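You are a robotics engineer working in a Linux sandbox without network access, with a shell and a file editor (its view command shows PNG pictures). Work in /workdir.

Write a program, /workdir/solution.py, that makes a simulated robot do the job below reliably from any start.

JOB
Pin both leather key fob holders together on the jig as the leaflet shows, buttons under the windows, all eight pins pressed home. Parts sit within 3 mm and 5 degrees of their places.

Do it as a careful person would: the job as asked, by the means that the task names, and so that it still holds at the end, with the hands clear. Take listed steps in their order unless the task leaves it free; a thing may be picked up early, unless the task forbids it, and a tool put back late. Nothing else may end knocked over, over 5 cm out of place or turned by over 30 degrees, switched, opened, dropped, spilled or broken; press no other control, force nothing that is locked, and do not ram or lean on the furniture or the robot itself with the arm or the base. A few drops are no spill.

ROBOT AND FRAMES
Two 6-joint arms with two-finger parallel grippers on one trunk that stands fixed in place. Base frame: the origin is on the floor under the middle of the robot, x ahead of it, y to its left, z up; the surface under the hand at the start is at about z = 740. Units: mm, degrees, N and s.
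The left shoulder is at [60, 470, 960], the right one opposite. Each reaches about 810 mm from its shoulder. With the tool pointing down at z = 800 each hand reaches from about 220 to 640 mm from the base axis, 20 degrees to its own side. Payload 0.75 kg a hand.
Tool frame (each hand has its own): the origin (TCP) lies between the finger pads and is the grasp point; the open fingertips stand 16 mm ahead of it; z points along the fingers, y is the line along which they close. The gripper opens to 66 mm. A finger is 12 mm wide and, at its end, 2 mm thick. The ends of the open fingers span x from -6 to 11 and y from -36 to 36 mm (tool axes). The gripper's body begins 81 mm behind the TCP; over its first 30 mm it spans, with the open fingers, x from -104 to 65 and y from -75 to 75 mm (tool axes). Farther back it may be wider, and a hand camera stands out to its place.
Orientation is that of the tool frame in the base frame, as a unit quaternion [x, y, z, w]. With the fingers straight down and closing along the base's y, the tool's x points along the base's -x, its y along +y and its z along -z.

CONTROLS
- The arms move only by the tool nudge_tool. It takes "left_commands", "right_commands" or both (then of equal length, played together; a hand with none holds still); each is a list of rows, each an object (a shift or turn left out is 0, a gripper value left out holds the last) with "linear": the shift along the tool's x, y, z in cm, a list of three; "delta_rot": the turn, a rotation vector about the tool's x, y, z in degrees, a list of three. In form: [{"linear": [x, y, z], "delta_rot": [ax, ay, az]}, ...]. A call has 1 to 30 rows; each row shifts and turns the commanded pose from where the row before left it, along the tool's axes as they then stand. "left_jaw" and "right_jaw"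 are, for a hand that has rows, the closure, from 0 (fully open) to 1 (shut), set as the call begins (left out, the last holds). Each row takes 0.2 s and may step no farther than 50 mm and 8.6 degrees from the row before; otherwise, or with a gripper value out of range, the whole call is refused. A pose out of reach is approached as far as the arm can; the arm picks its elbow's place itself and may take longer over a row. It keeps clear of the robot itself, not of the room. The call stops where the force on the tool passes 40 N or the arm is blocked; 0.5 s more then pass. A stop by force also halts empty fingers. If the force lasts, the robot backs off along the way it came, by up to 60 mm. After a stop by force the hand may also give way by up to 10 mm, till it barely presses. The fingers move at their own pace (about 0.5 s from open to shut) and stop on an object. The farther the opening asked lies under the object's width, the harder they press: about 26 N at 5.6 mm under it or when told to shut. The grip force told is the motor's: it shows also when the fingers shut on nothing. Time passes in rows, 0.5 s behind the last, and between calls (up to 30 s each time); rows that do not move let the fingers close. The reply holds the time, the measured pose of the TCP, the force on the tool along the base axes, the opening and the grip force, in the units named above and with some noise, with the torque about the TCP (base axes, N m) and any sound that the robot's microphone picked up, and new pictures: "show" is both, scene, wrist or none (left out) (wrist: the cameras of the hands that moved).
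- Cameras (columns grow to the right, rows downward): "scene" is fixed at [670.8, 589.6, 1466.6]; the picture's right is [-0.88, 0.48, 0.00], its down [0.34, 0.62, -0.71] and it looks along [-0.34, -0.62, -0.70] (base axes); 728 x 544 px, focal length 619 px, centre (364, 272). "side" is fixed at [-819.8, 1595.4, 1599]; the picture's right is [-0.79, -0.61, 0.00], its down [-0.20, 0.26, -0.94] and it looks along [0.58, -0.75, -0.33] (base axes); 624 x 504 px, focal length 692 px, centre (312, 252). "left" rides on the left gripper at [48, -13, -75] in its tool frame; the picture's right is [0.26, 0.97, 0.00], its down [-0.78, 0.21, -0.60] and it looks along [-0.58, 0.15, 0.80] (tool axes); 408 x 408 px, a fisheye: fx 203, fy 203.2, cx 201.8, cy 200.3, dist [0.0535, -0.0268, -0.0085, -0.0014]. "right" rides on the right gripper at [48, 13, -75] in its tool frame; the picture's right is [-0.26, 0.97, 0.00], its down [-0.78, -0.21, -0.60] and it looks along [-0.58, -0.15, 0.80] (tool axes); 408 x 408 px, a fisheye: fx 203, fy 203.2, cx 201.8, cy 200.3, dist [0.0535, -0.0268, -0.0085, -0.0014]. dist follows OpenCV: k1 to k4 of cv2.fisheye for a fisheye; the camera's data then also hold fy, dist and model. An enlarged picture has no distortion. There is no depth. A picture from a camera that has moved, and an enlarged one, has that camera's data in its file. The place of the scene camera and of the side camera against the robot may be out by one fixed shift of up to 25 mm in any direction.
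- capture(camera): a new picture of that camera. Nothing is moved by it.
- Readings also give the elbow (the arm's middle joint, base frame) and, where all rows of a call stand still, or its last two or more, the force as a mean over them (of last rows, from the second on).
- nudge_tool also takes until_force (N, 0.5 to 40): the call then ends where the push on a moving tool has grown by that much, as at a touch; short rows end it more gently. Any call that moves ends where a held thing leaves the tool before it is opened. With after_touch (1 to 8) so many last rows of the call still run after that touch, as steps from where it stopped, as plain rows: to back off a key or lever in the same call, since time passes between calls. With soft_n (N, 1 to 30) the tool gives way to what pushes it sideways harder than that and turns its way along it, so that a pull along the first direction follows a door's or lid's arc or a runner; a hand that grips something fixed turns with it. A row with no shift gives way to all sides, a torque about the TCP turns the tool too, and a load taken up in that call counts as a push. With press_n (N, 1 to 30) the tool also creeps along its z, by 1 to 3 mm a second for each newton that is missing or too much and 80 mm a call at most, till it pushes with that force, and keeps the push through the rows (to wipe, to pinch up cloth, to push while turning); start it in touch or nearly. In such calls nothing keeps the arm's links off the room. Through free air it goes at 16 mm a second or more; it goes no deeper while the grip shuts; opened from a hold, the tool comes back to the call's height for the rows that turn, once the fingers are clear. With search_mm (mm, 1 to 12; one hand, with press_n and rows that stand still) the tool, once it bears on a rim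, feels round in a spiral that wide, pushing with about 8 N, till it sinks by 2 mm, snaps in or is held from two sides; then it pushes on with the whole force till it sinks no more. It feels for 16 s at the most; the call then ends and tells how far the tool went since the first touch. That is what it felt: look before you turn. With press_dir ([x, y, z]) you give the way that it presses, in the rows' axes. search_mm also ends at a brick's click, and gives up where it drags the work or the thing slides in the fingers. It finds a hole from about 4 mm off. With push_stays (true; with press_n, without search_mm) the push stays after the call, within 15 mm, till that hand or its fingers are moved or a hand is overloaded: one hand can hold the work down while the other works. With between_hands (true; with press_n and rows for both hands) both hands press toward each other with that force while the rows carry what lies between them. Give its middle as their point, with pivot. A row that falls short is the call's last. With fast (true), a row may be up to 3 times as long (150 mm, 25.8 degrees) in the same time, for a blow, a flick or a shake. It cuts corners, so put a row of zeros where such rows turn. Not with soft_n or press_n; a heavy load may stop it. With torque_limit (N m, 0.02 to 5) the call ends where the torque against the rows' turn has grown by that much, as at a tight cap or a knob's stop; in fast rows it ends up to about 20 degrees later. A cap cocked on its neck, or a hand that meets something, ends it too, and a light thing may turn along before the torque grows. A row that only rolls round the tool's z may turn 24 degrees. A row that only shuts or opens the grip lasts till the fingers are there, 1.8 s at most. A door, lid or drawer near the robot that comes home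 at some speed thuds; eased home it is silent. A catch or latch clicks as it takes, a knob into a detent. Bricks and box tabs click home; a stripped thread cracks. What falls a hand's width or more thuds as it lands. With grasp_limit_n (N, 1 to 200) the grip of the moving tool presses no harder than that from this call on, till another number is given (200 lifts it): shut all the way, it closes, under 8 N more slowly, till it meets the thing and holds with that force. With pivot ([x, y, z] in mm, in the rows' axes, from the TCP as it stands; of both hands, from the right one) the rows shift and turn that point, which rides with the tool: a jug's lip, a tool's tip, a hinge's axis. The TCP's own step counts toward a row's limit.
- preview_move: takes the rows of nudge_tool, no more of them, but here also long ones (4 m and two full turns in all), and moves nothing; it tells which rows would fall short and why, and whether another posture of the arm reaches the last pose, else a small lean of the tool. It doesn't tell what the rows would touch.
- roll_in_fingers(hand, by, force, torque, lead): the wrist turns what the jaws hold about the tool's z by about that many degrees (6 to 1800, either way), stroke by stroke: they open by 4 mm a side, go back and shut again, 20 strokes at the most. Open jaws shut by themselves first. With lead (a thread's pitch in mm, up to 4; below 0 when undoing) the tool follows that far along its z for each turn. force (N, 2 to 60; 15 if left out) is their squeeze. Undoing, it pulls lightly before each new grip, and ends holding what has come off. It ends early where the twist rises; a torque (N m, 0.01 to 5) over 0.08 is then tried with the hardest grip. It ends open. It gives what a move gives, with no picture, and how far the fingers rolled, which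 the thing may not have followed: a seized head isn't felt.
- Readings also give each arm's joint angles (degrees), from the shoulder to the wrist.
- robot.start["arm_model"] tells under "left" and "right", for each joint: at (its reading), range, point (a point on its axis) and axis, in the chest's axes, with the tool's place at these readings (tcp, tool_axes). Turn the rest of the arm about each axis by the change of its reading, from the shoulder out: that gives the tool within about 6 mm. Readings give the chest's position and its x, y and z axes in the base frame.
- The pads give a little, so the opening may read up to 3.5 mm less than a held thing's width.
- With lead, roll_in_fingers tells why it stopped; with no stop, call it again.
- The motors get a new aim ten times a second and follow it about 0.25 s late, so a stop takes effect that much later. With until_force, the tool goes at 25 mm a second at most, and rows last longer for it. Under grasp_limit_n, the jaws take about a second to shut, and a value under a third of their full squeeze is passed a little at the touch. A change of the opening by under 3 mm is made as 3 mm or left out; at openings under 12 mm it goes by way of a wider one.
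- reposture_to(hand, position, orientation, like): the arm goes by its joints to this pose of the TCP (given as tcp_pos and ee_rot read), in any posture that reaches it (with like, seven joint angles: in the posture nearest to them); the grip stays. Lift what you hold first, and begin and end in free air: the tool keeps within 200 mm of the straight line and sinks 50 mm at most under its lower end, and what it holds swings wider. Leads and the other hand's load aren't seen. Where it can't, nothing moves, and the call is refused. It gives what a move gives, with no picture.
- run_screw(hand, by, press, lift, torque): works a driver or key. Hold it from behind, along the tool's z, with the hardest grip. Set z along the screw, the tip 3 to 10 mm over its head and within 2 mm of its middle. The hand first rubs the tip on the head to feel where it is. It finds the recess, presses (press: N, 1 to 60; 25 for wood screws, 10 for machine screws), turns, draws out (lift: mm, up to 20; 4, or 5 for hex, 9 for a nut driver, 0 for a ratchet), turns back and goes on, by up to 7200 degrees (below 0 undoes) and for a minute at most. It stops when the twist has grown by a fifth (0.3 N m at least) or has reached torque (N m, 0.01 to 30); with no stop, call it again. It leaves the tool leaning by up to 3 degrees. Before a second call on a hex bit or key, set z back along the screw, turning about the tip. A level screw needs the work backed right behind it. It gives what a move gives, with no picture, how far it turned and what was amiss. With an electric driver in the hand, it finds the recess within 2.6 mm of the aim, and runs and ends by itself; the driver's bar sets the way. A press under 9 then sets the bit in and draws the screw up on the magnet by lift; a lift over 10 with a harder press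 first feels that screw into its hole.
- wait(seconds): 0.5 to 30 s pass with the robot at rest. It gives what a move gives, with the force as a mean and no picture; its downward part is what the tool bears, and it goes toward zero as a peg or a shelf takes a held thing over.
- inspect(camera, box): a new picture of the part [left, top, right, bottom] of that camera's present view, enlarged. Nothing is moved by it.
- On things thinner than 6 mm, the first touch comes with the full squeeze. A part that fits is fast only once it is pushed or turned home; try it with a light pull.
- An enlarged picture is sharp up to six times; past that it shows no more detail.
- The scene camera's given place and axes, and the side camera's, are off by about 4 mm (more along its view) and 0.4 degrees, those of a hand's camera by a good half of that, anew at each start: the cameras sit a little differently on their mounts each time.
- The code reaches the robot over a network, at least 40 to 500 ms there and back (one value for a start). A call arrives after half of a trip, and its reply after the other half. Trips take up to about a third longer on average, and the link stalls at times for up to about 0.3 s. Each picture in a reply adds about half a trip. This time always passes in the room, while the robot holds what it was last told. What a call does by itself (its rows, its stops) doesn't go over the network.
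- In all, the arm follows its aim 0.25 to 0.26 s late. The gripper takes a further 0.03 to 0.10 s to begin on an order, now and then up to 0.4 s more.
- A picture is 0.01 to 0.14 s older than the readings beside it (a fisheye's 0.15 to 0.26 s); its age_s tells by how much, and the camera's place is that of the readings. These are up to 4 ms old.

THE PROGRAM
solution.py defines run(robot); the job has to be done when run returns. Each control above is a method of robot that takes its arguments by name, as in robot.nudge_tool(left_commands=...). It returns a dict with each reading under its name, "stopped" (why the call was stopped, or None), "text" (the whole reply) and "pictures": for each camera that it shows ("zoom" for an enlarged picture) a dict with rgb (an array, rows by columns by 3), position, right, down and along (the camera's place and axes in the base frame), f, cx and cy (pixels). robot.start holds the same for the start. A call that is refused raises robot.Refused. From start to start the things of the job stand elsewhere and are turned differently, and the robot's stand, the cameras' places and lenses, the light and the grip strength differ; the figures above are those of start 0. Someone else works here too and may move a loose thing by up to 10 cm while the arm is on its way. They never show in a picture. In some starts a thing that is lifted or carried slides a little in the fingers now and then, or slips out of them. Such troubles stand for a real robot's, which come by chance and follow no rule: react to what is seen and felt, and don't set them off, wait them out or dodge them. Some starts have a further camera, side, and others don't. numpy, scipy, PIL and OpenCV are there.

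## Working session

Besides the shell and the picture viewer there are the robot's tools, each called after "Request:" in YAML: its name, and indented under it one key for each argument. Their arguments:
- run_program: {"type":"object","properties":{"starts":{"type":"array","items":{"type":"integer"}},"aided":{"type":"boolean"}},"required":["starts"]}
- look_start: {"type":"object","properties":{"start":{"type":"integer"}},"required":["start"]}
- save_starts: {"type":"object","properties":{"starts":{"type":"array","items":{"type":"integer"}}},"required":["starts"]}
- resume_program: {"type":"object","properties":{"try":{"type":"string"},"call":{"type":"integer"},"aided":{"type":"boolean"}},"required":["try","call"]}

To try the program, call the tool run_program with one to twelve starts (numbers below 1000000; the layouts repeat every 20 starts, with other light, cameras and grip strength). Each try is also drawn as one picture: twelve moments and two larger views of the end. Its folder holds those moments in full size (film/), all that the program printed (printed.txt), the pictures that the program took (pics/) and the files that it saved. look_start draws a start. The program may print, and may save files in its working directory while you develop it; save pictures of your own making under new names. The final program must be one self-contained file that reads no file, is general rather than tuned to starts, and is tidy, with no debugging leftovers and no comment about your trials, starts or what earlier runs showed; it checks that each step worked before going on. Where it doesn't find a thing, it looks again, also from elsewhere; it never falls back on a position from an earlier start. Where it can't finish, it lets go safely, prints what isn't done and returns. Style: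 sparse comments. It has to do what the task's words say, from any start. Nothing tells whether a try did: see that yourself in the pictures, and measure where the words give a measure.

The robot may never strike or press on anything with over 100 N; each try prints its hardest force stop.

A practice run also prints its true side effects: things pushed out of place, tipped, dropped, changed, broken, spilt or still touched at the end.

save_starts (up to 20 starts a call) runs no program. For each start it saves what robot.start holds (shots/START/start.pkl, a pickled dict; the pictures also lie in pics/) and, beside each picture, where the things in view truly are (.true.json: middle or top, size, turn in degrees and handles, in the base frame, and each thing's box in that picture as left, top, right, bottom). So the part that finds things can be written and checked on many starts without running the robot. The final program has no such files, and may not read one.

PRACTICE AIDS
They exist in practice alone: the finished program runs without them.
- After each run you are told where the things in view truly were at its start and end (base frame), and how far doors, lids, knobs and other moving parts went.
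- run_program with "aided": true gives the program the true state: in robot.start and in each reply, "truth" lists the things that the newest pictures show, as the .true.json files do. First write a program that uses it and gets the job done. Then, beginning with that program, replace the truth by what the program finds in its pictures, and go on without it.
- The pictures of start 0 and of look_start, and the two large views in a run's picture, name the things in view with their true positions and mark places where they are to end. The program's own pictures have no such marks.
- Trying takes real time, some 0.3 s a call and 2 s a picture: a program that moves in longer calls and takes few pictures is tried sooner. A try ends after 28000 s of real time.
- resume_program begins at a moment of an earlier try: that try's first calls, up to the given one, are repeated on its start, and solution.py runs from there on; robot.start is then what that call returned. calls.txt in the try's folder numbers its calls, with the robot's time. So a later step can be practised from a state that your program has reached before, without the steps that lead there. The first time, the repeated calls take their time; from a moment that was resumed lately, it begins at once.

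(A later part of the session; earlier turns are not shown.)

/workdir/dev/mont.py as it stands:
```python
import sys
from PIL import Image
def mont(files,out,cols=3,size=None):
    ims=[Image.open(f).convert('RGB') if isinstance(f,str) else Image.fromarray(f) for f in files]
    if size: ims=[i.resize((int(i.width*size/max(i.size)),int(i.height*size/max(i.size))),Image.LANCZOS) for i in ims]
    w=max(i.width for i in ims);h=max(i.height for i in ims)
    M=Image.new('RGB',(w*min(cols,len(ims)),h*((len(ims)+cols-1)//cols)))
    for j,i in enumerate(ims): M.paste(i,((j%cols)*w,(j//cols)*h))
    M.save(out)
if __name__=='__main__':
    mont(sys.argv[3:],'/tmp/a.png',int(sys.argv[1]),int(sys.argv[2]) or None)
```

```bash
cd /workdir; for s in 5 17 31 32 33 27; do echo == $s; grep -n -E "FAILED|END|Error" runs/037_start$s/dbg.txt | cut -c1-200; done; grep -E "PICK|STOP|LAY|RESULT|DRAG|WAYOUT|TROUBLE|!!" runs/037_start32/dbg.txt | cut -c1-240
```

```text
== 5
84:[110] FAILED Traceback (most recent call last):
125:ValueError: attempt to get argmin of an empty sequence
129:[110] END cpu 23.01 t 165.8
== 17
259:[324] END cpu 55.94 t 454.3
== 31
363:[431] END cpu 40.15 t 602.8
== 32
644:[804] END cpu 59.37 t 1189.0
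== 33
1239:[1575] END cpu 236.4 t 2436.4
== 27
1925:[2151] END cpu 95.57 t 3123.8
[49] PICK right brass pin at [ 79.6 -47.2 758.2] head -53 pitch -0.0 head 37 tilt 10 camz -0.0 yz -0.2 w 12.2 open 23.0 cost 18.64 last False
[65] STOP brass pin [-135.   -1.  758.] head -145 tilt 0 camz -0.0 yz 0.0
[74] PICK left tan plain shell at [ 35. 155. 765.] rot [0. 0. 0.] head 0 tilt 40 camz 0.6 yz 0.0 w 58.0 open 66.0 cost 5.44 last True
[95] LAY tan plain shell head -1 tilt 41 camz 0.7 yz 0.0
[120] RESULT tan plain shell [-0.17  0.98 -0.15  0.81  0.15  0.12] 0.79/450 o022_result.jpg
[120] PICK right green plain shell at [  35. -155.  765.] rot [0. 0. 0.] head 0 tilt 25 camz 0.4 yz 0.0 w 58.0 open 66.0 cost 2.07 last True
[141] LAY green plain shell head 2 tilt 25 camz 0.4 yz -0.0
[167] RESULT green plain shell [ 0.74  0.09 -0.06 -0.15  0.01 -0.02] 0.91/533 o027_result.jpg
[167] PICK right black remote at [-123.    95.6  760.7] rot [  0.2  -0.3 -13.4] head -12 tilt 25 camz -0.4 yz 0.0 w 35.0 open 49.0 cost 2.99 last True
[182] LAY black remote head -0 tilt 25 camz -0.4 yz -0.0
[201] RESULT black remote [-0.48 -0.38 -0.48  0.07 -0.42  0.3 ] 0.70/212 o032_result.jpg
[201] PICK right blue remote at [-123.  -158.1  760.7] rot [ 0.2 -0.4 56. ] head 56 tilt 10 camz 0.2 yz -0.0 w 35.0 open 49.0 cost 0.79 last True
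[218] LAY blue remote head -0 tilt 11 camz 0.2 yz 0.0
[239] RESULT blue remote [ 0.67  0.48 -0.23 -0.75 -0.27  0.54] 0.87/313 o037_result.jpg
[239] PICK left brown welt at [ 35. 243. 759.] rot [0. 0. 0.] head 0 tilt 40 camz 0.6 yz 0.0 w 58.0 open 66.0 cost 4.92 last True
[267] LAY brown welt head 1 tilt 40 camz 0.6 yz -0.0
[303] RESULT brown welt [-0.04  0.51 -0.06  0.28  0.16  0.11] 0.79/424 o042_result.jpg
[303] PICK right brown welt at [  35. -243.  759.] rot [0. 0. 0.] head 0 tilt 20 camz 0.3 yz 0.0 w 58.0 open 66.0 cost 2.59 last True
[323] LAY brown welt head 2 tilt 20 camz 0.3 yz -0.0
[349] RESULT brown welt [-0.08 -0.26  0.03  0.01 -0.16  0.36] 0.83/425 o047_result.jpg
[349] PICK left tan window shell at [ 35. 331. 759.] rot [0. 0. 0.] head 0 tilt 40 camz 0.6 yz 0.0 w 41.5 open 50.0 cost 5.7 last True
[367] LAY tan window shell head -2 tilt 40 camz 0.6 yz 0.0
[406] RESULT tan window shell [-0.1   1.63  0.28  0.24 -0.34  0.19] 0.88/433 o052_result.jpg
[406] PICK right green window shell at [  35. -331.  759.] rot [0. 0. 0.] head 0 tilt 5 camz -0.1 yz 0.0 w 41.5 open 50.0 cost 1.2 last True
[423] LAY green window shell head 2 tilt 5 camz -0.1 yz 0.0
[424]   !! stopped in row 21 (right hand): the held thing left the tool; the commanded pose is now the measured one ['stopped in row 21 (right hand): the held thing left the tool; the commanded pose is now the measured one']
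[424] TROUBLE Trying again: the right arm was stopped on its way.
[430] DRAG ['green window shell at [  21.2 -122.   765.5] rot [12.4 -0.4  2.3]']
[453] DRAGGED ['green window shell at [  21.8 -122.8  765.7] rot [12.5 -0.6  2. ]'] right head 59 tilt 9 camz 0.2 yz -0.0
[453] TROUBLE Trying again: the green window shell did not budge.
[455] DRAG ['green window shell at [  21.8 -122.8  765.7] rot [12.5 -0.6  2. ]']
[474] DRAGGED ['green window shell at [  26.5 -124.3  765.2] rot [11.9 -0.4 -0.3]'] right head 104 tilt 10 camz 0.2 yz 0.0
[474] DRAG ['green window shell at [  26.5 -124.3  765.2] rot [11.9 -0.4 -0.3]']
[493] DRAGGED ['green window shell at [  24.9 -129.9  760.3] rot [ 1.8 -1.  -3.1]'] right head -4 tilt 9 camz 0.2 yz 0.0
[493] DRAG ['green window shell at [  24.9 -129.9  760.3] rot [ 1.8 -1.  -3.1]']
[514] DRAGGED ['green window shell at [  22.8 -131.8  759.3] rot [-1.1 -0.7 -0.1]'] right head 2 tilt 10 camz 0.2 yz -0.0
[514] PICK right green window shell at [  22.8 -131.8  759.3] rot [-1.1 -0.7 -0.1] head -165 tilt 4 camz -0.1 yz 0.0 w 41.5 open 50.0 cost 4.65 last True
[518] TROUBLE Trying again: the green window shell needs another grasp.
[520] DRAG ['green window shell at [  23.  -132.2  758. ] rot [-6.  -1.8 -0.5]']
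[539] DRAGGED ['green window shell at [  20.5 -131.7  757.5] rot [-8.2 -1.7 -0.1]'] right head -3 tilt 9 camz 0.2 yz 0.0
[539] DRAG ['green window shell at [  20.5 -131.7  757.5] rot [-8.2 -1.7 -0.1]']
[560] DRAGGED ['green window shell at [  19.6 -131.   757.5] rot [-8.5 -2.1 -0.3]'] right head 66 tilt 9 camz 0.2 yz -0.0
[560] TROUBLE Trying again: the green window shell did not budge.
[562] DRAG ['green window shell at [  19.6 -131.   757.5] rot [-8.5 -2.1 -0.3]']
[585] DRAGGED ['green window shell at [  26.5 -133.7  757.9] rot [-7.6 -2.5 -6.1]'] right head 108 tilt 10 camz 0.2 yz -0.0
[585] DRAG ['green window shell at [  26.5 -133.7  757.9] rot [-7.6 -2.5 -6.1]']
[607] DRAGGED ['green window shell at [  23.4 -134.1  757.8] rot [-7.  -0.8 -6.4]'] right head 112 tilt 10 camz 0.2 yz -0.0
[607] DRAG ['green window shell at [  23.4 -134.1  757.8] rot [-7.  -0.8 -6.4]']
[628] DRAGGED ['green window shell at [  33.9 -136.7  757.1] rot [-8.2 -1.2 -1.6]'] right head -48 tilt 10 camz 0.2 yz 0.0
[628] DRAG ['green window shell at [  33.9 -136.7  757.1] rot [-8.2 -1.2 -1.6]']
[648] DRAGGED ['green window shell at [  30.3 -138.5  756.7] rot [-8.1  0.9 -1.2]'] right head 110 tilt 10 camz 0.2 yz -0.0
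[648] DRAG ['green window shell at [  30.3 -138.5  756.7] rot [-8.1  0.9 -1.2]']
[668] DRAGGED ['green window shell at [  27.7 -140.2  757.2] rot [-9.   0.4 -0.9]'] right head -1 tilt 9 camz 0.2 yz 0.0
[668] DRAG ['green window shell at [  27.7 -140.2  757.2] rot [-9.   0.4 -0.9]']
[690] DRAGGED ['green window shell at [  26.6 -146.8  756.9] rot [-9.  -0.2  2.5]'] right head -2 tilt 9 camz 0.1 yz 0.0
[690] DRAG ['green window shell at [  26.6 -146.8  756.9] rot [-9.  -0.2  2.5]']
[710] DRAGGED ['green window shell at [  28.6 -151.9  754.9] rot [-2.9 -2.1  0.5]'] right head 113 tilt 10 camz 0.2 yz -0.0
[710] DRAG ['green window shell at [  28.6 -151.9  754.9] rot [-2.9 -2.1  0.5]']
[730] DRAGGED ['green window shell at [  27.3 -150.8  755.3] rot [-1.2 -2.7  1. ]'] right head 0 tilt 10 camz 0.2 yz -0.0
[730] TROUBLE Trying again: the green window shell did not budge.
[732] DRAG ['green window shell at [  27.3 -150.8  755.3] rot [-1.2 -2.7  1. ]']
[752] DRAGGED ['green window shell at [  25.6 -150.4  754.8] rot [-2.  -2.   0.8]'] right head 111 tilt 10 camz 0.2 yz -0.0
[752] TROUBLE Trying again: the green window shell did not budge.
[754] DRAG ['green window shell at [  25.6 -150.4  754.8] rot [-2.  -2.   0.8]']
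[781] DRAGGED ['green window shell at [  28.1 -149.5  755.1] rot [-1.7 -2.7  0.2]'] right head -47 tilt 10 camz 0.2 yz 0.0
[781] DRAG ['green window shell at [  28.1 -149.5  755.1] rot [-1.7 -2.7  0.2]']
[801] DRAGGED ['green window shell at [  29.4 -149.5  755.2] rot [-1.6 -2.7  0.1]'] right head -49 tilt 10 camz 0.2 yz 0.0
[801] TROUBLE Trying again: the green window shell did not budge.
```

```bash
cd /workdir; grep -E "PICK|STOP|LAY|RESULT|DRAG|WAYOUT|TROUBLE|!!|INSERT" runs/037_start33/dbg.txt | cut -c1-220
```

```text
[49] DRAG ['brass pin at [ 59.9 -63.5 758.9] head 16 pitch 12.5']
[49] DRAGGED ['brass pin at [ 59.9 -63.5 758.9] head 16 pitch 12.5'] right head -9 tilt 35 camz 0.6 yz -0.0
[49] TROUBLE Trying again: the brass pin is out of reach.
[55] DRAG ['brass pin at [ 60.1 -63.8 758.1] head 7 pitch 0.3']
[55] DRAGGED ['brass pin at [ 60.1 -63.8 758.1] head 7 pitch 0.3'] right head -0 tilt 35 camz 0.6 yz 0.0
[55] TROUBLE Trying again: the brass pin is out of reach.
[61] PICK right brass pin at [ 59.9 -63.8 759.3] head 7 pitch 9.3 head 32 tilt 44 camz -0.6 yz 0.3 w 7.7 open 18.5 cost 31.26 last False
[66] TROUBLE Trying again: the brass pin needs another grasp.
[68] PICK right brass pin at [ 58.5 -63.8 760.2] head 7 pitch -1.5 head 49 tilt 40 camz -0.4 yz 0.5 w 7.7 open 12.5 cost 35.35 last False
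[72] TROUBLE Trying again: the brass pin needs another grasp.
[74] PICK right brass pin at [ 59.3 -63.8 759.8] head 7 pitch -2.0 head 49 tilt 40 camz -0.4 yz 0.5 w 7.7 open 12.5 cost 37.52 last False
[96] STOP brass pin [-135.   41.  758.] head -0 tilt 29 camz -0.5 yz 0.0
[108] PICK left tan plain shell at [ 35. 155. 765.] rot [0. 0. 0.] head -0 tilt 40 camz 0.6 yz 0.0 w 58.0 open 66.0 cost 7.1 last True
[131] LAY tan plain shell head -1 tilt 40 camz 0.6 yz 0.0
[149] RESULT tan plain shell [-0.26  0.92 -0.55  0.48  0.17  0.3 ] 0.97/531 o029_result.jpg
[149] PICK right green plain shell at [  35. -155.  765.] rot [0. 0. 0.] head -0 tilt 40 camz 0.6 yz 0.0 w 58.0 open 66.0 cost 3.14 last True
[167] LAY green plain shell head 1 tilt 40 camz 0.6 yz -0.0
[194] RESULT green plain shell [ 0.56 -0.64  2.03 -0.16 -2.59  0.75] 0.98/551 o034_result.jpg
[194] TROUBLE Trying again: the green plain shell does not sit right.
[196] PICK right green plain shell at [ -8.4 -56.6 787.2] rot [-0.1 -2.6  0.8] head 0 tilt 43 camz -0.7 yz -0.0 w 58.0 open 66.0 cost 5.46 last True
[216] LAY green plain shell head -1 tilt 39 camz -0.6 yz -0.0
[296] RESULT green plain shell [ 0.2  -0.28 -0.88 -0.05 -0.1  -0.27] 0.89/373 o042_result.jpg
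[296] DRAG ['black remote at [-106.9  175.1  760.6] rot [  0.3  -0.2 -31.6]']
[318] DRAGGED ['black remote at [-106.8  174.4  760.5] rot [  0.1   0.  -33. ]'] left head 1 tilt 10 camz 0.2 yz -0.0
[318] TROUBLE Trying again: the black remote did not budge.
[320] DRAG ['black remote at [-106.8  174.4  760.5] rot [  0.1   0.  -33. ]']
[340] DRAGGED ['black remote at [-101.5  164.9  760.5] rot [  0.2  -0.3 -34.3]'] left head -109 tilt 10 camz 0.2 yz 0.0
[340] PICK left black remote at [-101.5  164.9  760.5] rot [  0.2  -0.3 -34.3] head -34 tilt 50 camz -0.8 yz 0.0 w 35.0 open 49.0 cost 11.76 last True
[355] LAY black remote head 0 tilt 50 camz -0.8 yz -0.0
[374] RESULT black remote [ 0.3  -0.33 -0.16  0.11 -0.51 -0.27] 0.72/173 o051_result.jpg
[374] PICK right blue remote at [-120.6  -64.2  760.8] rot [-0.3  0.  61.4] head 61 tilt 30 camz -0.5 yz -0.0 w 35.0 open 49.0 cost 3.56 last True
[395] LAY blue remote head 0 tilt 29 camz -0.5 yz 0.0
[414] RESULT blue remote [ 0.46 -0.14  0.56  0.15  0.76  0.29] 0.89/280 o056_result.jpg
[414] PICK left brown welt at [ 35. 243. 759.] rot [0. 0. 0.] head -0 tilt 40 camz 0.6 yz 0.0 w 58.0 open 66.0 cost 6.61 last True
[448] LAY brown welt head -1 tilt 40 camz 0.6 yz 0.0
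[511] RESULT brown welt [-0.3   0.22 -0.07  0.34  0.07  0.29] 0.72/375 o062_result.jpg
[511] PICK right brown welt at [  35. -243.  759.] rot [0. 0. 0.] head -0 tilt 30 camz -0.5 yz 0.0 w 58.0 open 66.0 cost 4.97 last True
[529] LAY brown welt head 1 tilt 30 camz -0.5 yz 0.0
[575] RESULT brown welt [-0.18 -0.21  2.49 -0.14 -3.93  0.24] 0.69/277 o067_result.jpg
[575] TROUBLE Trying again: the brown welt does not sit right.
[577] PICK right brown welt at [ -9.2 -56.2 789.9] rot [-0.1 -3.9  0.2] head -0 tilt 44 camz 0.7 yz 0.0 w 58.0 open 66.0 cost 8.19 last True
[593] LAY brown welt head -1 tilt 39 camz 0.6 yz 0.0
[636] RESULT brown welt [ 0.48 -0.    1.94  0.14 -2.81 -0.27] 0.65/351 o072_result.jpg
[636] TROUBLE Trying again: the brown welt does not sit right.
[638] PICK right brown welt at [ -8.5 -56.  789.3] rot [ 0.2 -2.8 -0.3] head -0 tilt 43 camz -0.7 yz 0.0 w 58.0 open 66.0 cost 10.19 last True
[662] LAY brown welt head -0 tilt 39 camz -0.6 yz -0.0
[686] RESULT brown welt [ 0.29  0.2  -0.53 -0.28 -0.04  0.47] 0.72/230 o077_result.jpg
[686] PICK left tan window shell at [ 35. 331. 759.] rot [0. 0. 0.] head -0 tilt 55 camz -0.8 yz 0.0 w 41.5 open 50.0 cost 8.7 last True
[707] LAY tan window shell head 0 tilt 55 camz -0.8 yz -0.0
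[799] RESULT tan window shell [ 0.11  0.7  -0.73 -0.05  0.36  0.57] 0.82/181 o085_result.jpg
[799] PICK right green window shell at [  35. -331.  759.] rot [0. 0. 0.] head -0 tilt 25 camz -0.4 yz 0.0 w 41.5 open 50.0 cost 7.91 last True
[816] LAY green window shell head 1 tilt 25 camz -0.4 yz 0.0
[838] RESULT green window shell [-0.25 -0.35 -0.07  0.03  0.33  0.3 ] 0.85/330 o090_result.jpg
[838] PICK left brass pin at [-26.5 338.  758.1] head -101 pitch -0.0 head -101 tilt 30 camz -0.5 yz -0.0 w 12.2 open 23.0 cost 1.11 last True
[858] INSERT (1, 36.5, 21.5) 0 head -19 tilt 59 camz 0.9 yz -0.0
[863] TROUBLE Trying again: the tan window shell is not where it was laid.
[865] INSERT (1, 36.5, 21.5) 1 head -69 tilt 59 camz 0.9 yz -0.0
[871] TROUBLE Trying again: the tan window shell is not where it was laid.
[873] STOP brass pin [-104.  121.  758.] head -2 tilt 31 camz -0.5 yz -0.0
[893] RESULT tan window shell [ 0.11  0.7  -0.73 -0.05  0.36  0.57] 0.16/80 o095_result.jpg
[893] TROUBLE Trying again: the tan window shell is not where it was put.
[903] RESULT black remote [ 0.3  -0.33 -0.16  0.11 -0.51 -0.27] 0.12/36 o097_result.jpg
[903] TROUBLE Trying again: the black remote is not where it was put.
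[1003] RESULT brown welt [-0.3   0.22 -0.07  0.34  0.07  0.29] 0.53/253 o122_result.jpg
[1003] TROUBLE Trying again: the brown welt is not where it was put.
[1119] RESULT tan plain shell [-0.26  0.92 -0.55  0.48  0.17  0.3 ] 0.31/124 o162_result.jpg
[1119] TROUBLE Trying again: the tan plain shell is not where it was put.
[1265] DRAG ['brown welt at [ -3.9  63.  784.3] rot [ 0.6 -0.8  1.2]']
[1272] DRAGGED ['brown welt at [ -3.9  63.  784.3] rot [ 0.6 -0.8  1.2]'] left head -60 tilt 40 camz 0.6 yz -0.0
[1272] TROUBLE Trying again: the brown welt is no longer where it was.
[1385] DRAG ['brown welt at [ -5.6  62.3 784.1] rot [0.4 0.3 2.3]']
[1394]   !! stopped in row 3 (left hand): the held thing left the tool; the commanded pose is now the measured one ['stopped in row 3 (left hand): the held thing left the tool; the commanded pose is now the measured one'
[1394] DRAGGED ['brown welt at [ -6.   57.4 786.3] rot [-0.6  0.2  1.9]'] left head -16 tilt 41 camz 0.7 yz 0.0
[1394] TROUBLE Trying again: the left hand met something.
[1396] DRAG ['brown welt at [ -6.   57.4 786.3] rot [-0.6  0.2  1.9]']
[1401] DRAGGED ['brown welt at [ -6.   57.4 786.3] rot [-0.6  0.2  1.9]'] left head -60 tilt 40 camz -0.6 yz -0.0
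[1401] TROUBLE Trying again: the brown welt is no longer where it was.
[1472] DRAG ['black remote at [ -2.7  50.7 781.8] rot [-3.1 -3.6 -1.9]']
[1472] DRAGGED ['black remote at [ -2.7  50.7 781.8] rot [-3.1 -3.6 -1.9]'] right head -2 tilt 35 camz 0.6 yz 0.0
[1472] TROUBLE Trying again: the black remote is out of reach.
[1531] DRAG ['black remote at [ -8.6  56.9 791.1] rot [-0.4  1.2 -0.2]']
[1551] DRAGGED ['black remote at [-11.   57.3 790.8] rot [-0.1  0.9 -0.6]'] left head -61 tilt 39 camz 0.6 yz 0.0
[1551] TROUBLE Trying again: the black remote did not budge.
[1553] DRAG ['black remote at [-11.   57.3 790.8] rot [-0.1  0.9 -0.6]']
[1571] DRAGGED ['black remote at [-10.2  56.4 791. ] rot [-0.1 -0.1 -1.2]'] left head -15 tilt 49 camz -0.8 yz 0.0
[1571] TROUBLE Trying again: the black remote did not budge.
```

View /workdir/runs/037_start33/film.png

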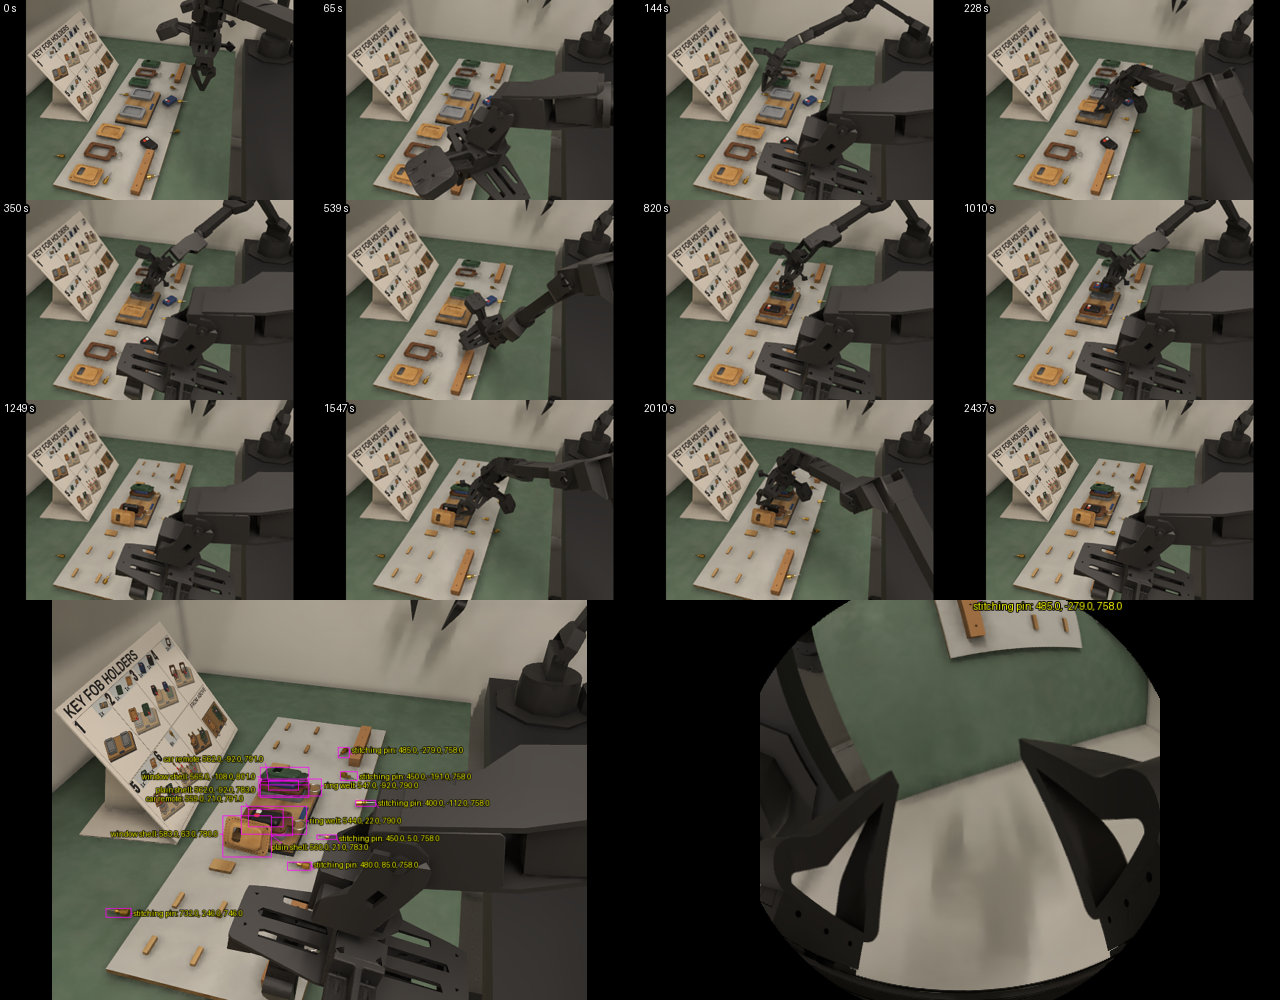

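```bash
cd /workdir; awk -F'[][]' '$2>=686 && $2<=872' runs/037_start33/dbg.txt | cut -c1-200
```

```text
[686]     sharp [ 0.2   0.07 -0.    0.02 -0.03  0.04] 0.65/197
[686] RESULT brown welt [ 0.29  0.2  -0.53 -0.28 -0.04  0.47] 0.72/230 o077_result.jpg
[686] PICK left tan window shell at [ 35. 331. 759.] rot [0. 0. 0.] head -0 tilt 55 camz -0.8 yz 0.0 w 41.5 open 50.0 cost 8.7 last True
[692]     reg left [-0.02  0.21 -0.35 -0.    0.06  0.04] 0.94/97 
[693]     spy [ 0.5   0.31  0.15 -0.34  0.33 -0.6 ] ['0.96/227'] o078_spy.jpg
[700]     sink () [-1.5  -6.08 12.06] -> [ 0.29 -0.06 -0.03] 7 calls [ 6.32  2.31  1.29  1.19  1.1   1.   -0.03]
[702]     reg left [ 0.04 -0.14  0.04 -0.08  0.03  0.04] 0.90/77 
[703]     spy [ 0.02  0.14 -0.04  0.05 -0.   -0.01] ['0.90/184'] o079_spy.jpg
[703]    steered [0.71 9.82] [-0.2   0.03  0.41]
[705]     sink (0,) [ 0.42 -0.47  9.52] -> [ 0.19 -0.68  0.35] 2 calls [4.31 0.35]
[705]     home_in [ 0.19 -0.68  0.65] -> [ 0.19 -0.68  0.65] 0 calls None
[706]     jaws 0 40.7 24.1
[707]       truth window shell [606. 295. 785.] yaw 0 tilt 0
[707] LAY tan window shell head 0 tilt 55 camz -0.8 yz -0.0
[708]       truth window shell [559.  19. 820.] yaw 1.0 tilt 1
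[710]     reg left [ 0.51  0.09 -0.15  0.06 -0.1  -0.05] 0.83/421 
[711]     hold [-0.06  0.08 -0.04 -0.38 -0.01  0.06] 0.69/147 gap 40.7 o080_hold.jpg
[711]     sharp [-0.1  -0.24 -0.05 -0.04  0.01 -0.03] 0.82/367
[716]     sink () [-1.66 -1.58 12.94] -> [2.07 1.82 0.79] 5 calls [6.66 1.96 0.86 1.2  0.79]
[720]     sink () [-0.16  2.12  6.92] -> [-0.22  1.97 -3.83] 3 calls [ 2.17  1.42 -3.83]
[721]     sink () [-3.51  3.79 -1.61] -> [-3.51  3.79 -1.61] 0 calls []
[722]     sink () [-2.65  4.16 -2.39] -> [-2.65  4.16 -2.39] 0 calls []
[724]     reg left [ 0.28 -0.25  0.27  0.06 -0.07 -0.1 ] 0.72/374 
[725]     hold [ 1.93  0.09 -2.97 -0.13 -1.41 -0.13] 0.48/133 gap 40.7 o081_hold.jpg
[725]     sharp [ 0.11 -0.26  0.1  -0.09  0.04  0.01] 0.56/270
[726]       truth window shell [564.  23. 813.] yaw 1.0 tilt 2
[732]     sink () [-0.66  2.37  6.19] -> [-0.51  1.82 -1.93] 6 calls [ 7.2   3.28  3.19  2.28  1.97 -1.93]
[733]       truth stitching pin [398.  55. 751.] yaw 96.0 tilt 104
[733]     sink () [-3.38  1.85  0.67] -> [-3.38  1.85  0.67] 0 calls []
[742]     sink () [-1.8   0.42  4.67] -> [1.26 0.4  3.7 ] 8 calls [7.57 5.32 8.14 4.4  3.17 2.05 3.71 3.7 ]
[747]     sink () [1.26 0.4  3.7 ] -> [-0.19  1.1  -0.61] 5 calls [ 3.7   2.7   1.78  1.47 -0.61]
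[749]     reg left [ 0.36  0.31 -0.53  0.04 -0.    0.  ] 0.74/351 
[750]     hold [ 0.18  0.04 -0.34 -0.21  0.14 -0.1 ] 0.50/111 gap 40.7 o082_hold.jpg
[750]     sharp [-0.11 -0.16 -0.19 -0.01  0.04 -0.01] 0.72/285
[751]     sink () [-3.1   3.91 -2.26] -> [-3.1   3.91 -2.26] 0 calls []
[752]       truth window shell [563.  21. 812.] yaw 1.0 tilt 2
[760]     sink () [-1.    0.8   4.33] -> [-0.16  0.21  1.15] 8 calls [4.12 3.83 1.47 1.37 2.72 1.78 1.27 1.15]
[762]     reg left [ 0.02  0.   -0.09  0.05 -0.03 -0.  ] 0.77/383 
[763]     hold [-2.07 -0.04  3.23  0.19  1.22  0.09] 0.63/133 gap 40.7 o083_hold.jpg
[763]     sharp [-0.11 -0.14 -0.09 -0.02  0.02  0.02] 0.74/324
[765]       truth window shell [562.  19. 814.] yaw 1.0 tilt 0
[771]     sink () [-1.19  1.7   2.21] -> [ 0.23  0.51 -0.07] 7 calls [ 6.1   5.09  3.21  2.69  2.5   1.15 -0.07]
[773]     reg left [ 0.03  0.03  0.25  0.07 -0.04  0.  ] 0.74/380 
[774]     hold [ 0.03  0.   -0.05 -0.    0.04  0.13] 0.41/91 gap 40.7 o084_hold.jpg
[774]     sharp [-0.06 -0.11 -0.1  -0.04  0.03 -0.  ] 0.72/292
[774]    steered [0.83 8.98] [0.32 0.48 0.34]
[775]       push 0.0 [0.05 0.94 6.85] dF [-1.  1.  0.]
[776]       push 0.0 [ 0.42 -0.12  6.89] dF [-4.  6.  1.]
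[777]       push 0.9 [0.49 0.32 6.17] dF [-0.  0.  0.]
[778]       push 1.8 [0.27 1.03 2.48] dF [-0.  0.  0.]
[779]       truth window shell [561.  22. 798.] yaw 1.0 tilt 0
[779]       push 1.8 [ 0.13  1.4  -1.26] dF [-3.  4.  3.]
[779]   PUSHED -1.26
[780]       truth window shell [559.  22. 808.] yaw 1.0 tilt 1
[780]     sink () [-2.2   1.39  0.51] -> [-2.2   1.39  0.51] 0 calls []
[789]     sink () [-2.16  2.59  1.09] -> [ 0.13 -0.49  1.23] 8 calls [6.21 6.22 6.21 4.9  4.38 1.71 1.73 1.23]
[790]       push 0.0 [-0.07 -0.29  8.7 ] dF [ 1. -2. -0.]
[791]       push 0.9 [0.03 0.11 6.77] dF [ 0. -2. -0.]
[792]       push 0.9 [0.19 0.19 6.15] dF [ 3. -6. -0.]
[793]       push 1.8 [0.18 0.8  2.07] dF [ 3. -6. -1.]
[794]       push 1.8 [-0.    0.92 -1.17] dF [ 2. -5.  1.]
[794]   PUSHED -1.17
[795]     jaws 50.0 50.7 0.1
[798]     reg left [-0.06  0.15  0.27  0.04 -0.03  0.06] 0.80/403 
[799]     sharp [-0.18 -0.08 -0.08 -0.    0.02 -0.02] 0.76/212
[799] RESULT tan window shell [ 0.11  0.7  -0.73 -0.05  0.36  0.57] 0.82/181 o085_result.jpg
[799] PICK right green window shell at [  35. -331.  759.] rot [0. 0. 0.] head -0 tilt 25 camz -0.4 yz 0.0 w 41.5 open 50.0 cost 7.91 last True
[800]       truth car remote [564.  28. 800.] yaw 6.0 tilt 91
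[800]       truth ring welt [549.  24. 790.] yaw 1.0 tilt 0
[800]       truth window shell [584.  65. 781.] yaw -1.0 tilt 65
[804]     reg right [ 0.3  -0.13  0.08 -0.06 -0.02  0.05] 0.98/110 
[805]     spy [ 0.39 -0.4   0.16  0.18  0.08  0.06] ['0.87/384'] o086_spy.jpg
[809]     sink () [-4.54  3.22 12.69] -> [ 0.35  1.53 -0.17] 4 calls [ 5.97  3.64  1.62 -0.17]
[811]     reg right [-0.   -0.08 -0.09 -0.04  0.04  0.03] 0.99/84 
[812]     spy [ 0.21 -0.08  0.15  0.08  0.06 -0.12] ['0.83/330'] o087_spy.jpg
[812]    steered [1.46 8.87] [ 0.41 -0.36  0.29]
[814]     sink (0,) [-0.11  1.44  8.57] -> [-0.63  1.19 -0.89] 2 calls [ 3.14 -0.89]
[814]     home_in [-0.63  1.19 -0.59] -> [-0.63  1.19 -0.59] 0 calls None
[815]     jaws 0 40.7 24.2
[816]       truth window shell [ 605. -365.  782.] yaw 0 tilt 1
[816] LAY green window shell head 1 tilt 25 camz -0.4 yz 0.0
[817]       truth window shell [564. -88. 825.] yaw 0 tilt 1
[819]     reg right [ 0.05 -0.23  0.14 -0.05 -0.   -0.02] 0.58/320 
[820]     hold [-0.37 -0.12  0.44 -0.36 -0.17 -0.04] 0.76/257 gap 40.7 o088_hold.jpg
[820]     sharp [-0.01 -0.01  0.04  0.05  0.06 -0.05] 0.65/348
[824]     sink () [ 3.4   2.59 17.78] -> [ 0.96 -1.39 -0.51] 4 calls [10.06  6.42  2.71 -0.51]
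[827]     sink () [ 0.5  -0.69  9.62] -> [ 0.22 -0.7  -0.52] 2 calls [ 3.12 -0.52]
[829]     reg right [-0.12 -0.14 -0.09 -0.06  0.01 -0.02] 0.47/257 
[830]     hold [-0.01 -0.02  0.04  0.    0.03  0.  ] 0.83/289 gap 40.7 o089_hold.jpg
[830]     sharp [-0.09  0.03  0.04  0.04  0.06 -0.07] 0.55/251
[830]    steered [0.96 7.87] [-0.39  0.48  0.04]
[831]       push 0.0 [-0.12 -0.87  3.65] dF [-0. -0. -0.]
[832]       push 0.0 [-0.12 -0.52  1.65] dF [-0.  0. -0.]
[833]       truth window shell [561. -91. 798.] yaw 0 tilt 1
[833]       push 0.0 [-0.34 -0.72 -0.59] dF [-2. -2.  1.]
[833]   PUSHED -0.59
[834]     jaws 50.0 50.7 0.1
[837]     reg right [ 0.15 -0.36  0.37 -0.04 -0.01 -0.02] 0.53/307 
[838]     sharp [-0.09  0.12  0.13  0.05  0.02 -0.07] 0.66/190
[838] RESULT green window shell [-0.25 -0.35 -0.07  0.03  0.33  0.3 ] 0.85/330 o090_result.jpg
[838] PICK left brass pin at [-26.5 338.  758.1] head -101 pitch -0.0 head -101 tilt 30 camz -0.5 yz -0.0 w 12.2 open 23.0 cost 1.11 last True
[839]       truth ring welt [547. -92. 790.] yaw 0 tilt 0
[839]       truth window shell [ 565. -108.  801.] yaw 0 tilt 14
[843]     reg left [ 0.08 -0.11 -0.42  0.04  0.03  0.11] 0.64/192 
[844]     spy [ 0.32 -0.82 -0.08  0.3  -0.05  3.22] ['0.89/131'] o091_spy.jpg
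[850]     sink () [-2.41 -1.66 10.08] -> [-0.88 -0.91 -0.14] 5 calls [ 6.86  4.66  2.82  1.5  -0.14]
[852]     reg left [-0.07  0.    0.08  0.01  0.07  0.02] 0.59/179 
[853]     spy [ 0.03  0.02  0.04  0.15 -0.02  0.05] ['0.82/119'] o092_spy.jpg
[853]    steered [ 1.28 12.95] [-0.63  0.66 -0.42]
[856]     sink (0,) [-0.81 -0.93 12.65] -> [-0.44 -0.86  0.02] 3 calls [6.06 1.55 0.02]
[856]     home_in [-0.44 -0.86  0.32] -> [-0.44 -0.86  0.32] 0 calls None
[857]     jaws 0 10.7 24.3
[858]       truth stitching pin [539. 287. 775.] yaw -6.0 tilt 90
[858] INSERT (1, 36.5, 21.5) 0 head -19 tilt 59 camz 0.9 yz -0.0
[859]       truth stitching pin [626. 192. 797.] yaw -151.0 tilt 21
[860]       truth stitching pin [599.  43. 834.] yaw 175.0 tilt 1
[862]     reg left [-0.5  -0.24 -0.53  0.07  0.06 -0.11] 0.48/159 
[863]     hold [ 0.39 -0.04 -0.45  0.05  0.15  0.27] 0.80/84 gap 10.7 
[863]     sharp [ 0.08  0.04  0.14 -0.   -0.02  0.01] 1.00/39
[863]     TRACKFAIL [0. 0. 0. 0. 0. 0.] off [ 0.11  0.7  -0.73 -0.05  0.36  0.57] 0.30/30 o093_track.jpg
[863] TROUBLE Trying again: the tan window shell is not where it was laid.
[865] INSERT (1, 36.5, 21.5) 1 head -69 tilt 59 camz 0.9 yz -0.0
[866]       truth stitching pin [596.  78. 811.] yaw -143.0 tilt 86
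[867]       truth window shell [583.  64. 780.] yaw -3.0 tilt 61
[867]       truth stitching pin [598.  45. 851.] yaw 118.0 tilt 15
[868]       truth stitching pin [601.  45. 835.] yaw 126.0 tilt 1
[870]     reg left [ 0.01  0.61 -0.99  0.15  0.02  0.  ] 0.49/214 
[871]     hold [ 0.11 -0.03 -0.26  0.    0.19  0.08] 0.73/72 gap 10.4 
[871]     sharp [ 0.03  0.1  -0.08  0.01  0.01  0.01] 0.57/35
[871]     TRACKFAIL [0. 0. 0. 0. 0. 0.] off [ 0.11  0.7  -0.73 -0.05  0.36  0.57] 0.11/18 o094_track.jpg
[871] TROUBLE Trying again: the tan window shell is not where it was laid.
```

```bash
cd /workdir; cat dev/state.py dev/scene0.py dev/dbg.py; ls runs/037_start33/*.pkl | tr '\n' ' '; sed -n 798,803p runs/037_start33/calls.txt; sed -n 837,842p runs/037_start33/calls.txt; ls runs/037_start33/pics | head -5;  ls runs/037_start33/pics | wc -l
```

```text
class FakeRobot:
    def __init__(s,n): s.start=pickle.load(open(f'/workdir/shots/{n%20}/start.pkl','rb'))
def load_bench(d):
    n=int(d.split('start')[-1]); b=Bench(FakeRobot(n)); st=pickle.load(open(d+'/state.pkl','rb'))
    for x in b.fixed: x.pose=st['board']@x.pose
    b.leaflet.pose=st['leaflet']; b.loose=[]
    for k,s,M in st['loose']:
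        x=Body('pin',b.pin_shape,M) if k=='pin' else b.parts[k,s]; x.pose=M; b.loose.append(x)
    for a,(x,P,c) in zip(b.arms,st['cal']): a.calibration.x,a.calibration.P,a.camera=x,P,c
    b.platform.pose=pose(np.mean([a.calibration.x[18:21] for a in b.arms],axis=0))
    return b
def describe(T):
    z=T[:3,2]; return 'head %4.0f tilt %3.0f camz %.1f'%(np.degrees(np.arctan2(z[1],z[0])),np.degrees(np.arccos(-z[2])),T[2,0])
def load_views(d):
    """Saved looks: (side, views, bodies)"""
    out=[]; n=int(d.split('start')[-1]); b=Bench(FakeRobot(n))
    for r in pickle.load(open(d+'/views.pkl','rb')):
        if not r['views']: continue
        vs=[]
        for v in r['views']:
            w=View.__new__(View); w.__dict__.update(v); w.rgb=cv2.imdecode(v['rgb'],1).astype(np.float32); vs.append(w)
        arm=b.arms[r['side']=='right']; sc=[]; racks=[x for x in b.fixed if x.kind=='rack']
        for k,s,M in r['bodies']:
            shape=b.pin_shape if k=='pin' else b.parts[k,s].shape if k in LAYERS else [x for x in b.fixed+[b.leaflet,b.platform,arm.palm]+arm.fingers if x.kind==k and x.side==s][0].shape
            sc.append(Body(k,shape,M,s))
        out.append((r,vs,sc))
    return out
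def truth_things(n):
    import glob,json
    out=[]
    for f in sorted(glob.glob(f'/workdir/shots/{n%20}/pics/*.true.json')):
        for t in json.load(open(f))['things']:
            if not any(t['name']==o['name'] and t['centre']==o['centre'] for o in out): out.append(t)
    return out
def true_bench(n):
    b=Bench(FakeRobot(n)); O=pose(origin_of(n))
    for x in b.fixed+b.loose: x.pose=O@x.pose
    ref=load_bench('runs/012_start%d'%{470:0,520:2,570:13}[int(O[0,3])]); b.leaflet.pose=O@inv(ref.board.pose)@ref.leaflet.pose
    rem=[t for t in truth_things(n) if t['name']=='car remote']
    for t,s in zip(rem,(1,-1)):
        x=b.parts['remote',s]; x.pose=pose(t['centre'],rot_z(t['yaw'])); b.loose.append(x)
    for t in truth_things(n):
        if t['name']=='stitching pin':
            R=rot_z(t['yaw']+90)@rot_y(t['tilt']); b.loose.append(Body('pin',b.pin_shape,pose(t['centre']+R[:,2]*14,R)))
    return b
def stack(b):
    for (k,s),x in b.parts.items():
        x.pose=b.place_of(k,s)
        if x not in b.loose: b.loose.append(x)
def relp(b,p):
    M=inv(b.board.pose)@p.pose
    return '%s head %.0f pitch %.0f'%(M[:3,3].round(),np.degrees(np.arctan2(-M[1,2],-M[0,2])),np.degrees(np.arcsin(np.clip(-M[2,2],-1,1))))
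def scene0(O=np.array([470,-35,0.])):
    B=lambda n,s,x,y,z:Body(n,s,pose(O+[x,y,z]))
    sc=[B('board',board_shape(),0,0,0),B('jig',jig_shape(),-9,0,NEST_Z)]
    for sg,c in((1,'tan'),(-1,'green')):
        sc+=[B('rack',rack_shape(),-120,sg*279,BOARD_Z),B('plain',plain_shape(c),35,sg*155,765),B('welt',welt_shape(),35,sg*243,759),B('window',window_shape(c),35,sg*331,759)]
    return sc
def origin_of(s):
    import glob
    for f in glob.glob(f'/workdir/shots/{s%20}/pics/*.true.json'):
        c=[t['centre'] for t in json.load(open(f))['things'] if t['name']=='plain shell']
        if len(c)==2: return np.r_[np.array(max(c,key=lambda p:p[1]))[:2]-[35,155],0]
import pickle, json, time, sys, glob, os
np.set_printoptions(precision=2,suppress=True,linewidth=200)
sys.path.insert(0,'/workdir/dev')
from mont import mont
def overlay(v,bodies,scene,scale=1,spacing=3):
    e=Edges(v,bodies,scene,3,spacing); im=cv2.resize(v.rgb.astype(np.uint8),None,fx=scale,fy=scale,interpolation=cv2.INTER_CUBIC)
    if len(e):
        ok=((e.peaks>0.25)&(np.abs(e.places)<1.5)).any(1)
        for p,o in zip(e.uv,ok): cv2.circle(im,(int(round((p[0]*scale-.5)*16)),int(round((p[1]*scale-.5)*16))),14,(0,255,255) if o else (255,0,0),-1,cv2.LINE_AA,4)
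    return im
runs/037_start33/ck0049.pkl runs/037_start33/ck0051.pkl runs/037_start33/ck0055.pkl runs/037_start33/ck0057.pkl runs/037_start33/ck0061.pkl runs/037_start33/ck0068.pkl runs/037_start33/ck0074.pkl runs/037_start33/ck0108.pkl runs/037_start33/ck0149.pkl runs/037_start33/ck0196.pkl runs/037_start33/ck0296.pkl runs/037_start33/ck0320.pkl runs/037_start33/ck0340.pkl runs/037_start33/ck0374.pkl runs/037_start33/ck0414.pkl runs/037_start33/ck0511.pkl runs/037_start33/ck0577.pkl runs/037_start33/ck0638.pkl runs/037_start33/ck0686.pkl runs/037_start33/ck0799.pkl runs/037_start33/ck0838.pkl runs/037_start33/ck0865.pkl runs/037_start33/ck0873.pkl runs/037_start33/ck0888.pkl runs/037_start33/ck0895.pkl runs/037_start33/ck0899.pkl runs/037_start33/ck0905.pkl runs/037_start33/ck0996.pkl runs/037_start33/ck1005.pkl runs/037_start33/ck1112.pkl runs/037_start33/ck1121.pkl runs/037_start33/ck1265.pkl runs/037_start33/ck1274.pkl runs/037_start33/ck1385.pkl runs/037_start33/ck1396.pkl runs/037_start33/ck1403.pkl runs/037_start33/ck1472.pkl runs/037_start33/ck1474.pkl runs/037_start33/ck1531.pkl runs/037_start33/ck1553.pkl 798 1179.6 s capture
799 1180.0 s inspect
800 1187.1 s nudge_tool
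801 1190.4 s nudge_tool
802 1195.5 s nudge_tool
803 1196.7 s wait
837 1240.7 s capture
838 1241.1 s inspect
839 1248.6 s nudge_tool
840 1250.3 s nudge_tool
841 1256.5 s nudge_tool
842 1257.7 s wait
000_left.json
000_left.png
000_right.json
000_right.png
000_scene.json
1068
```

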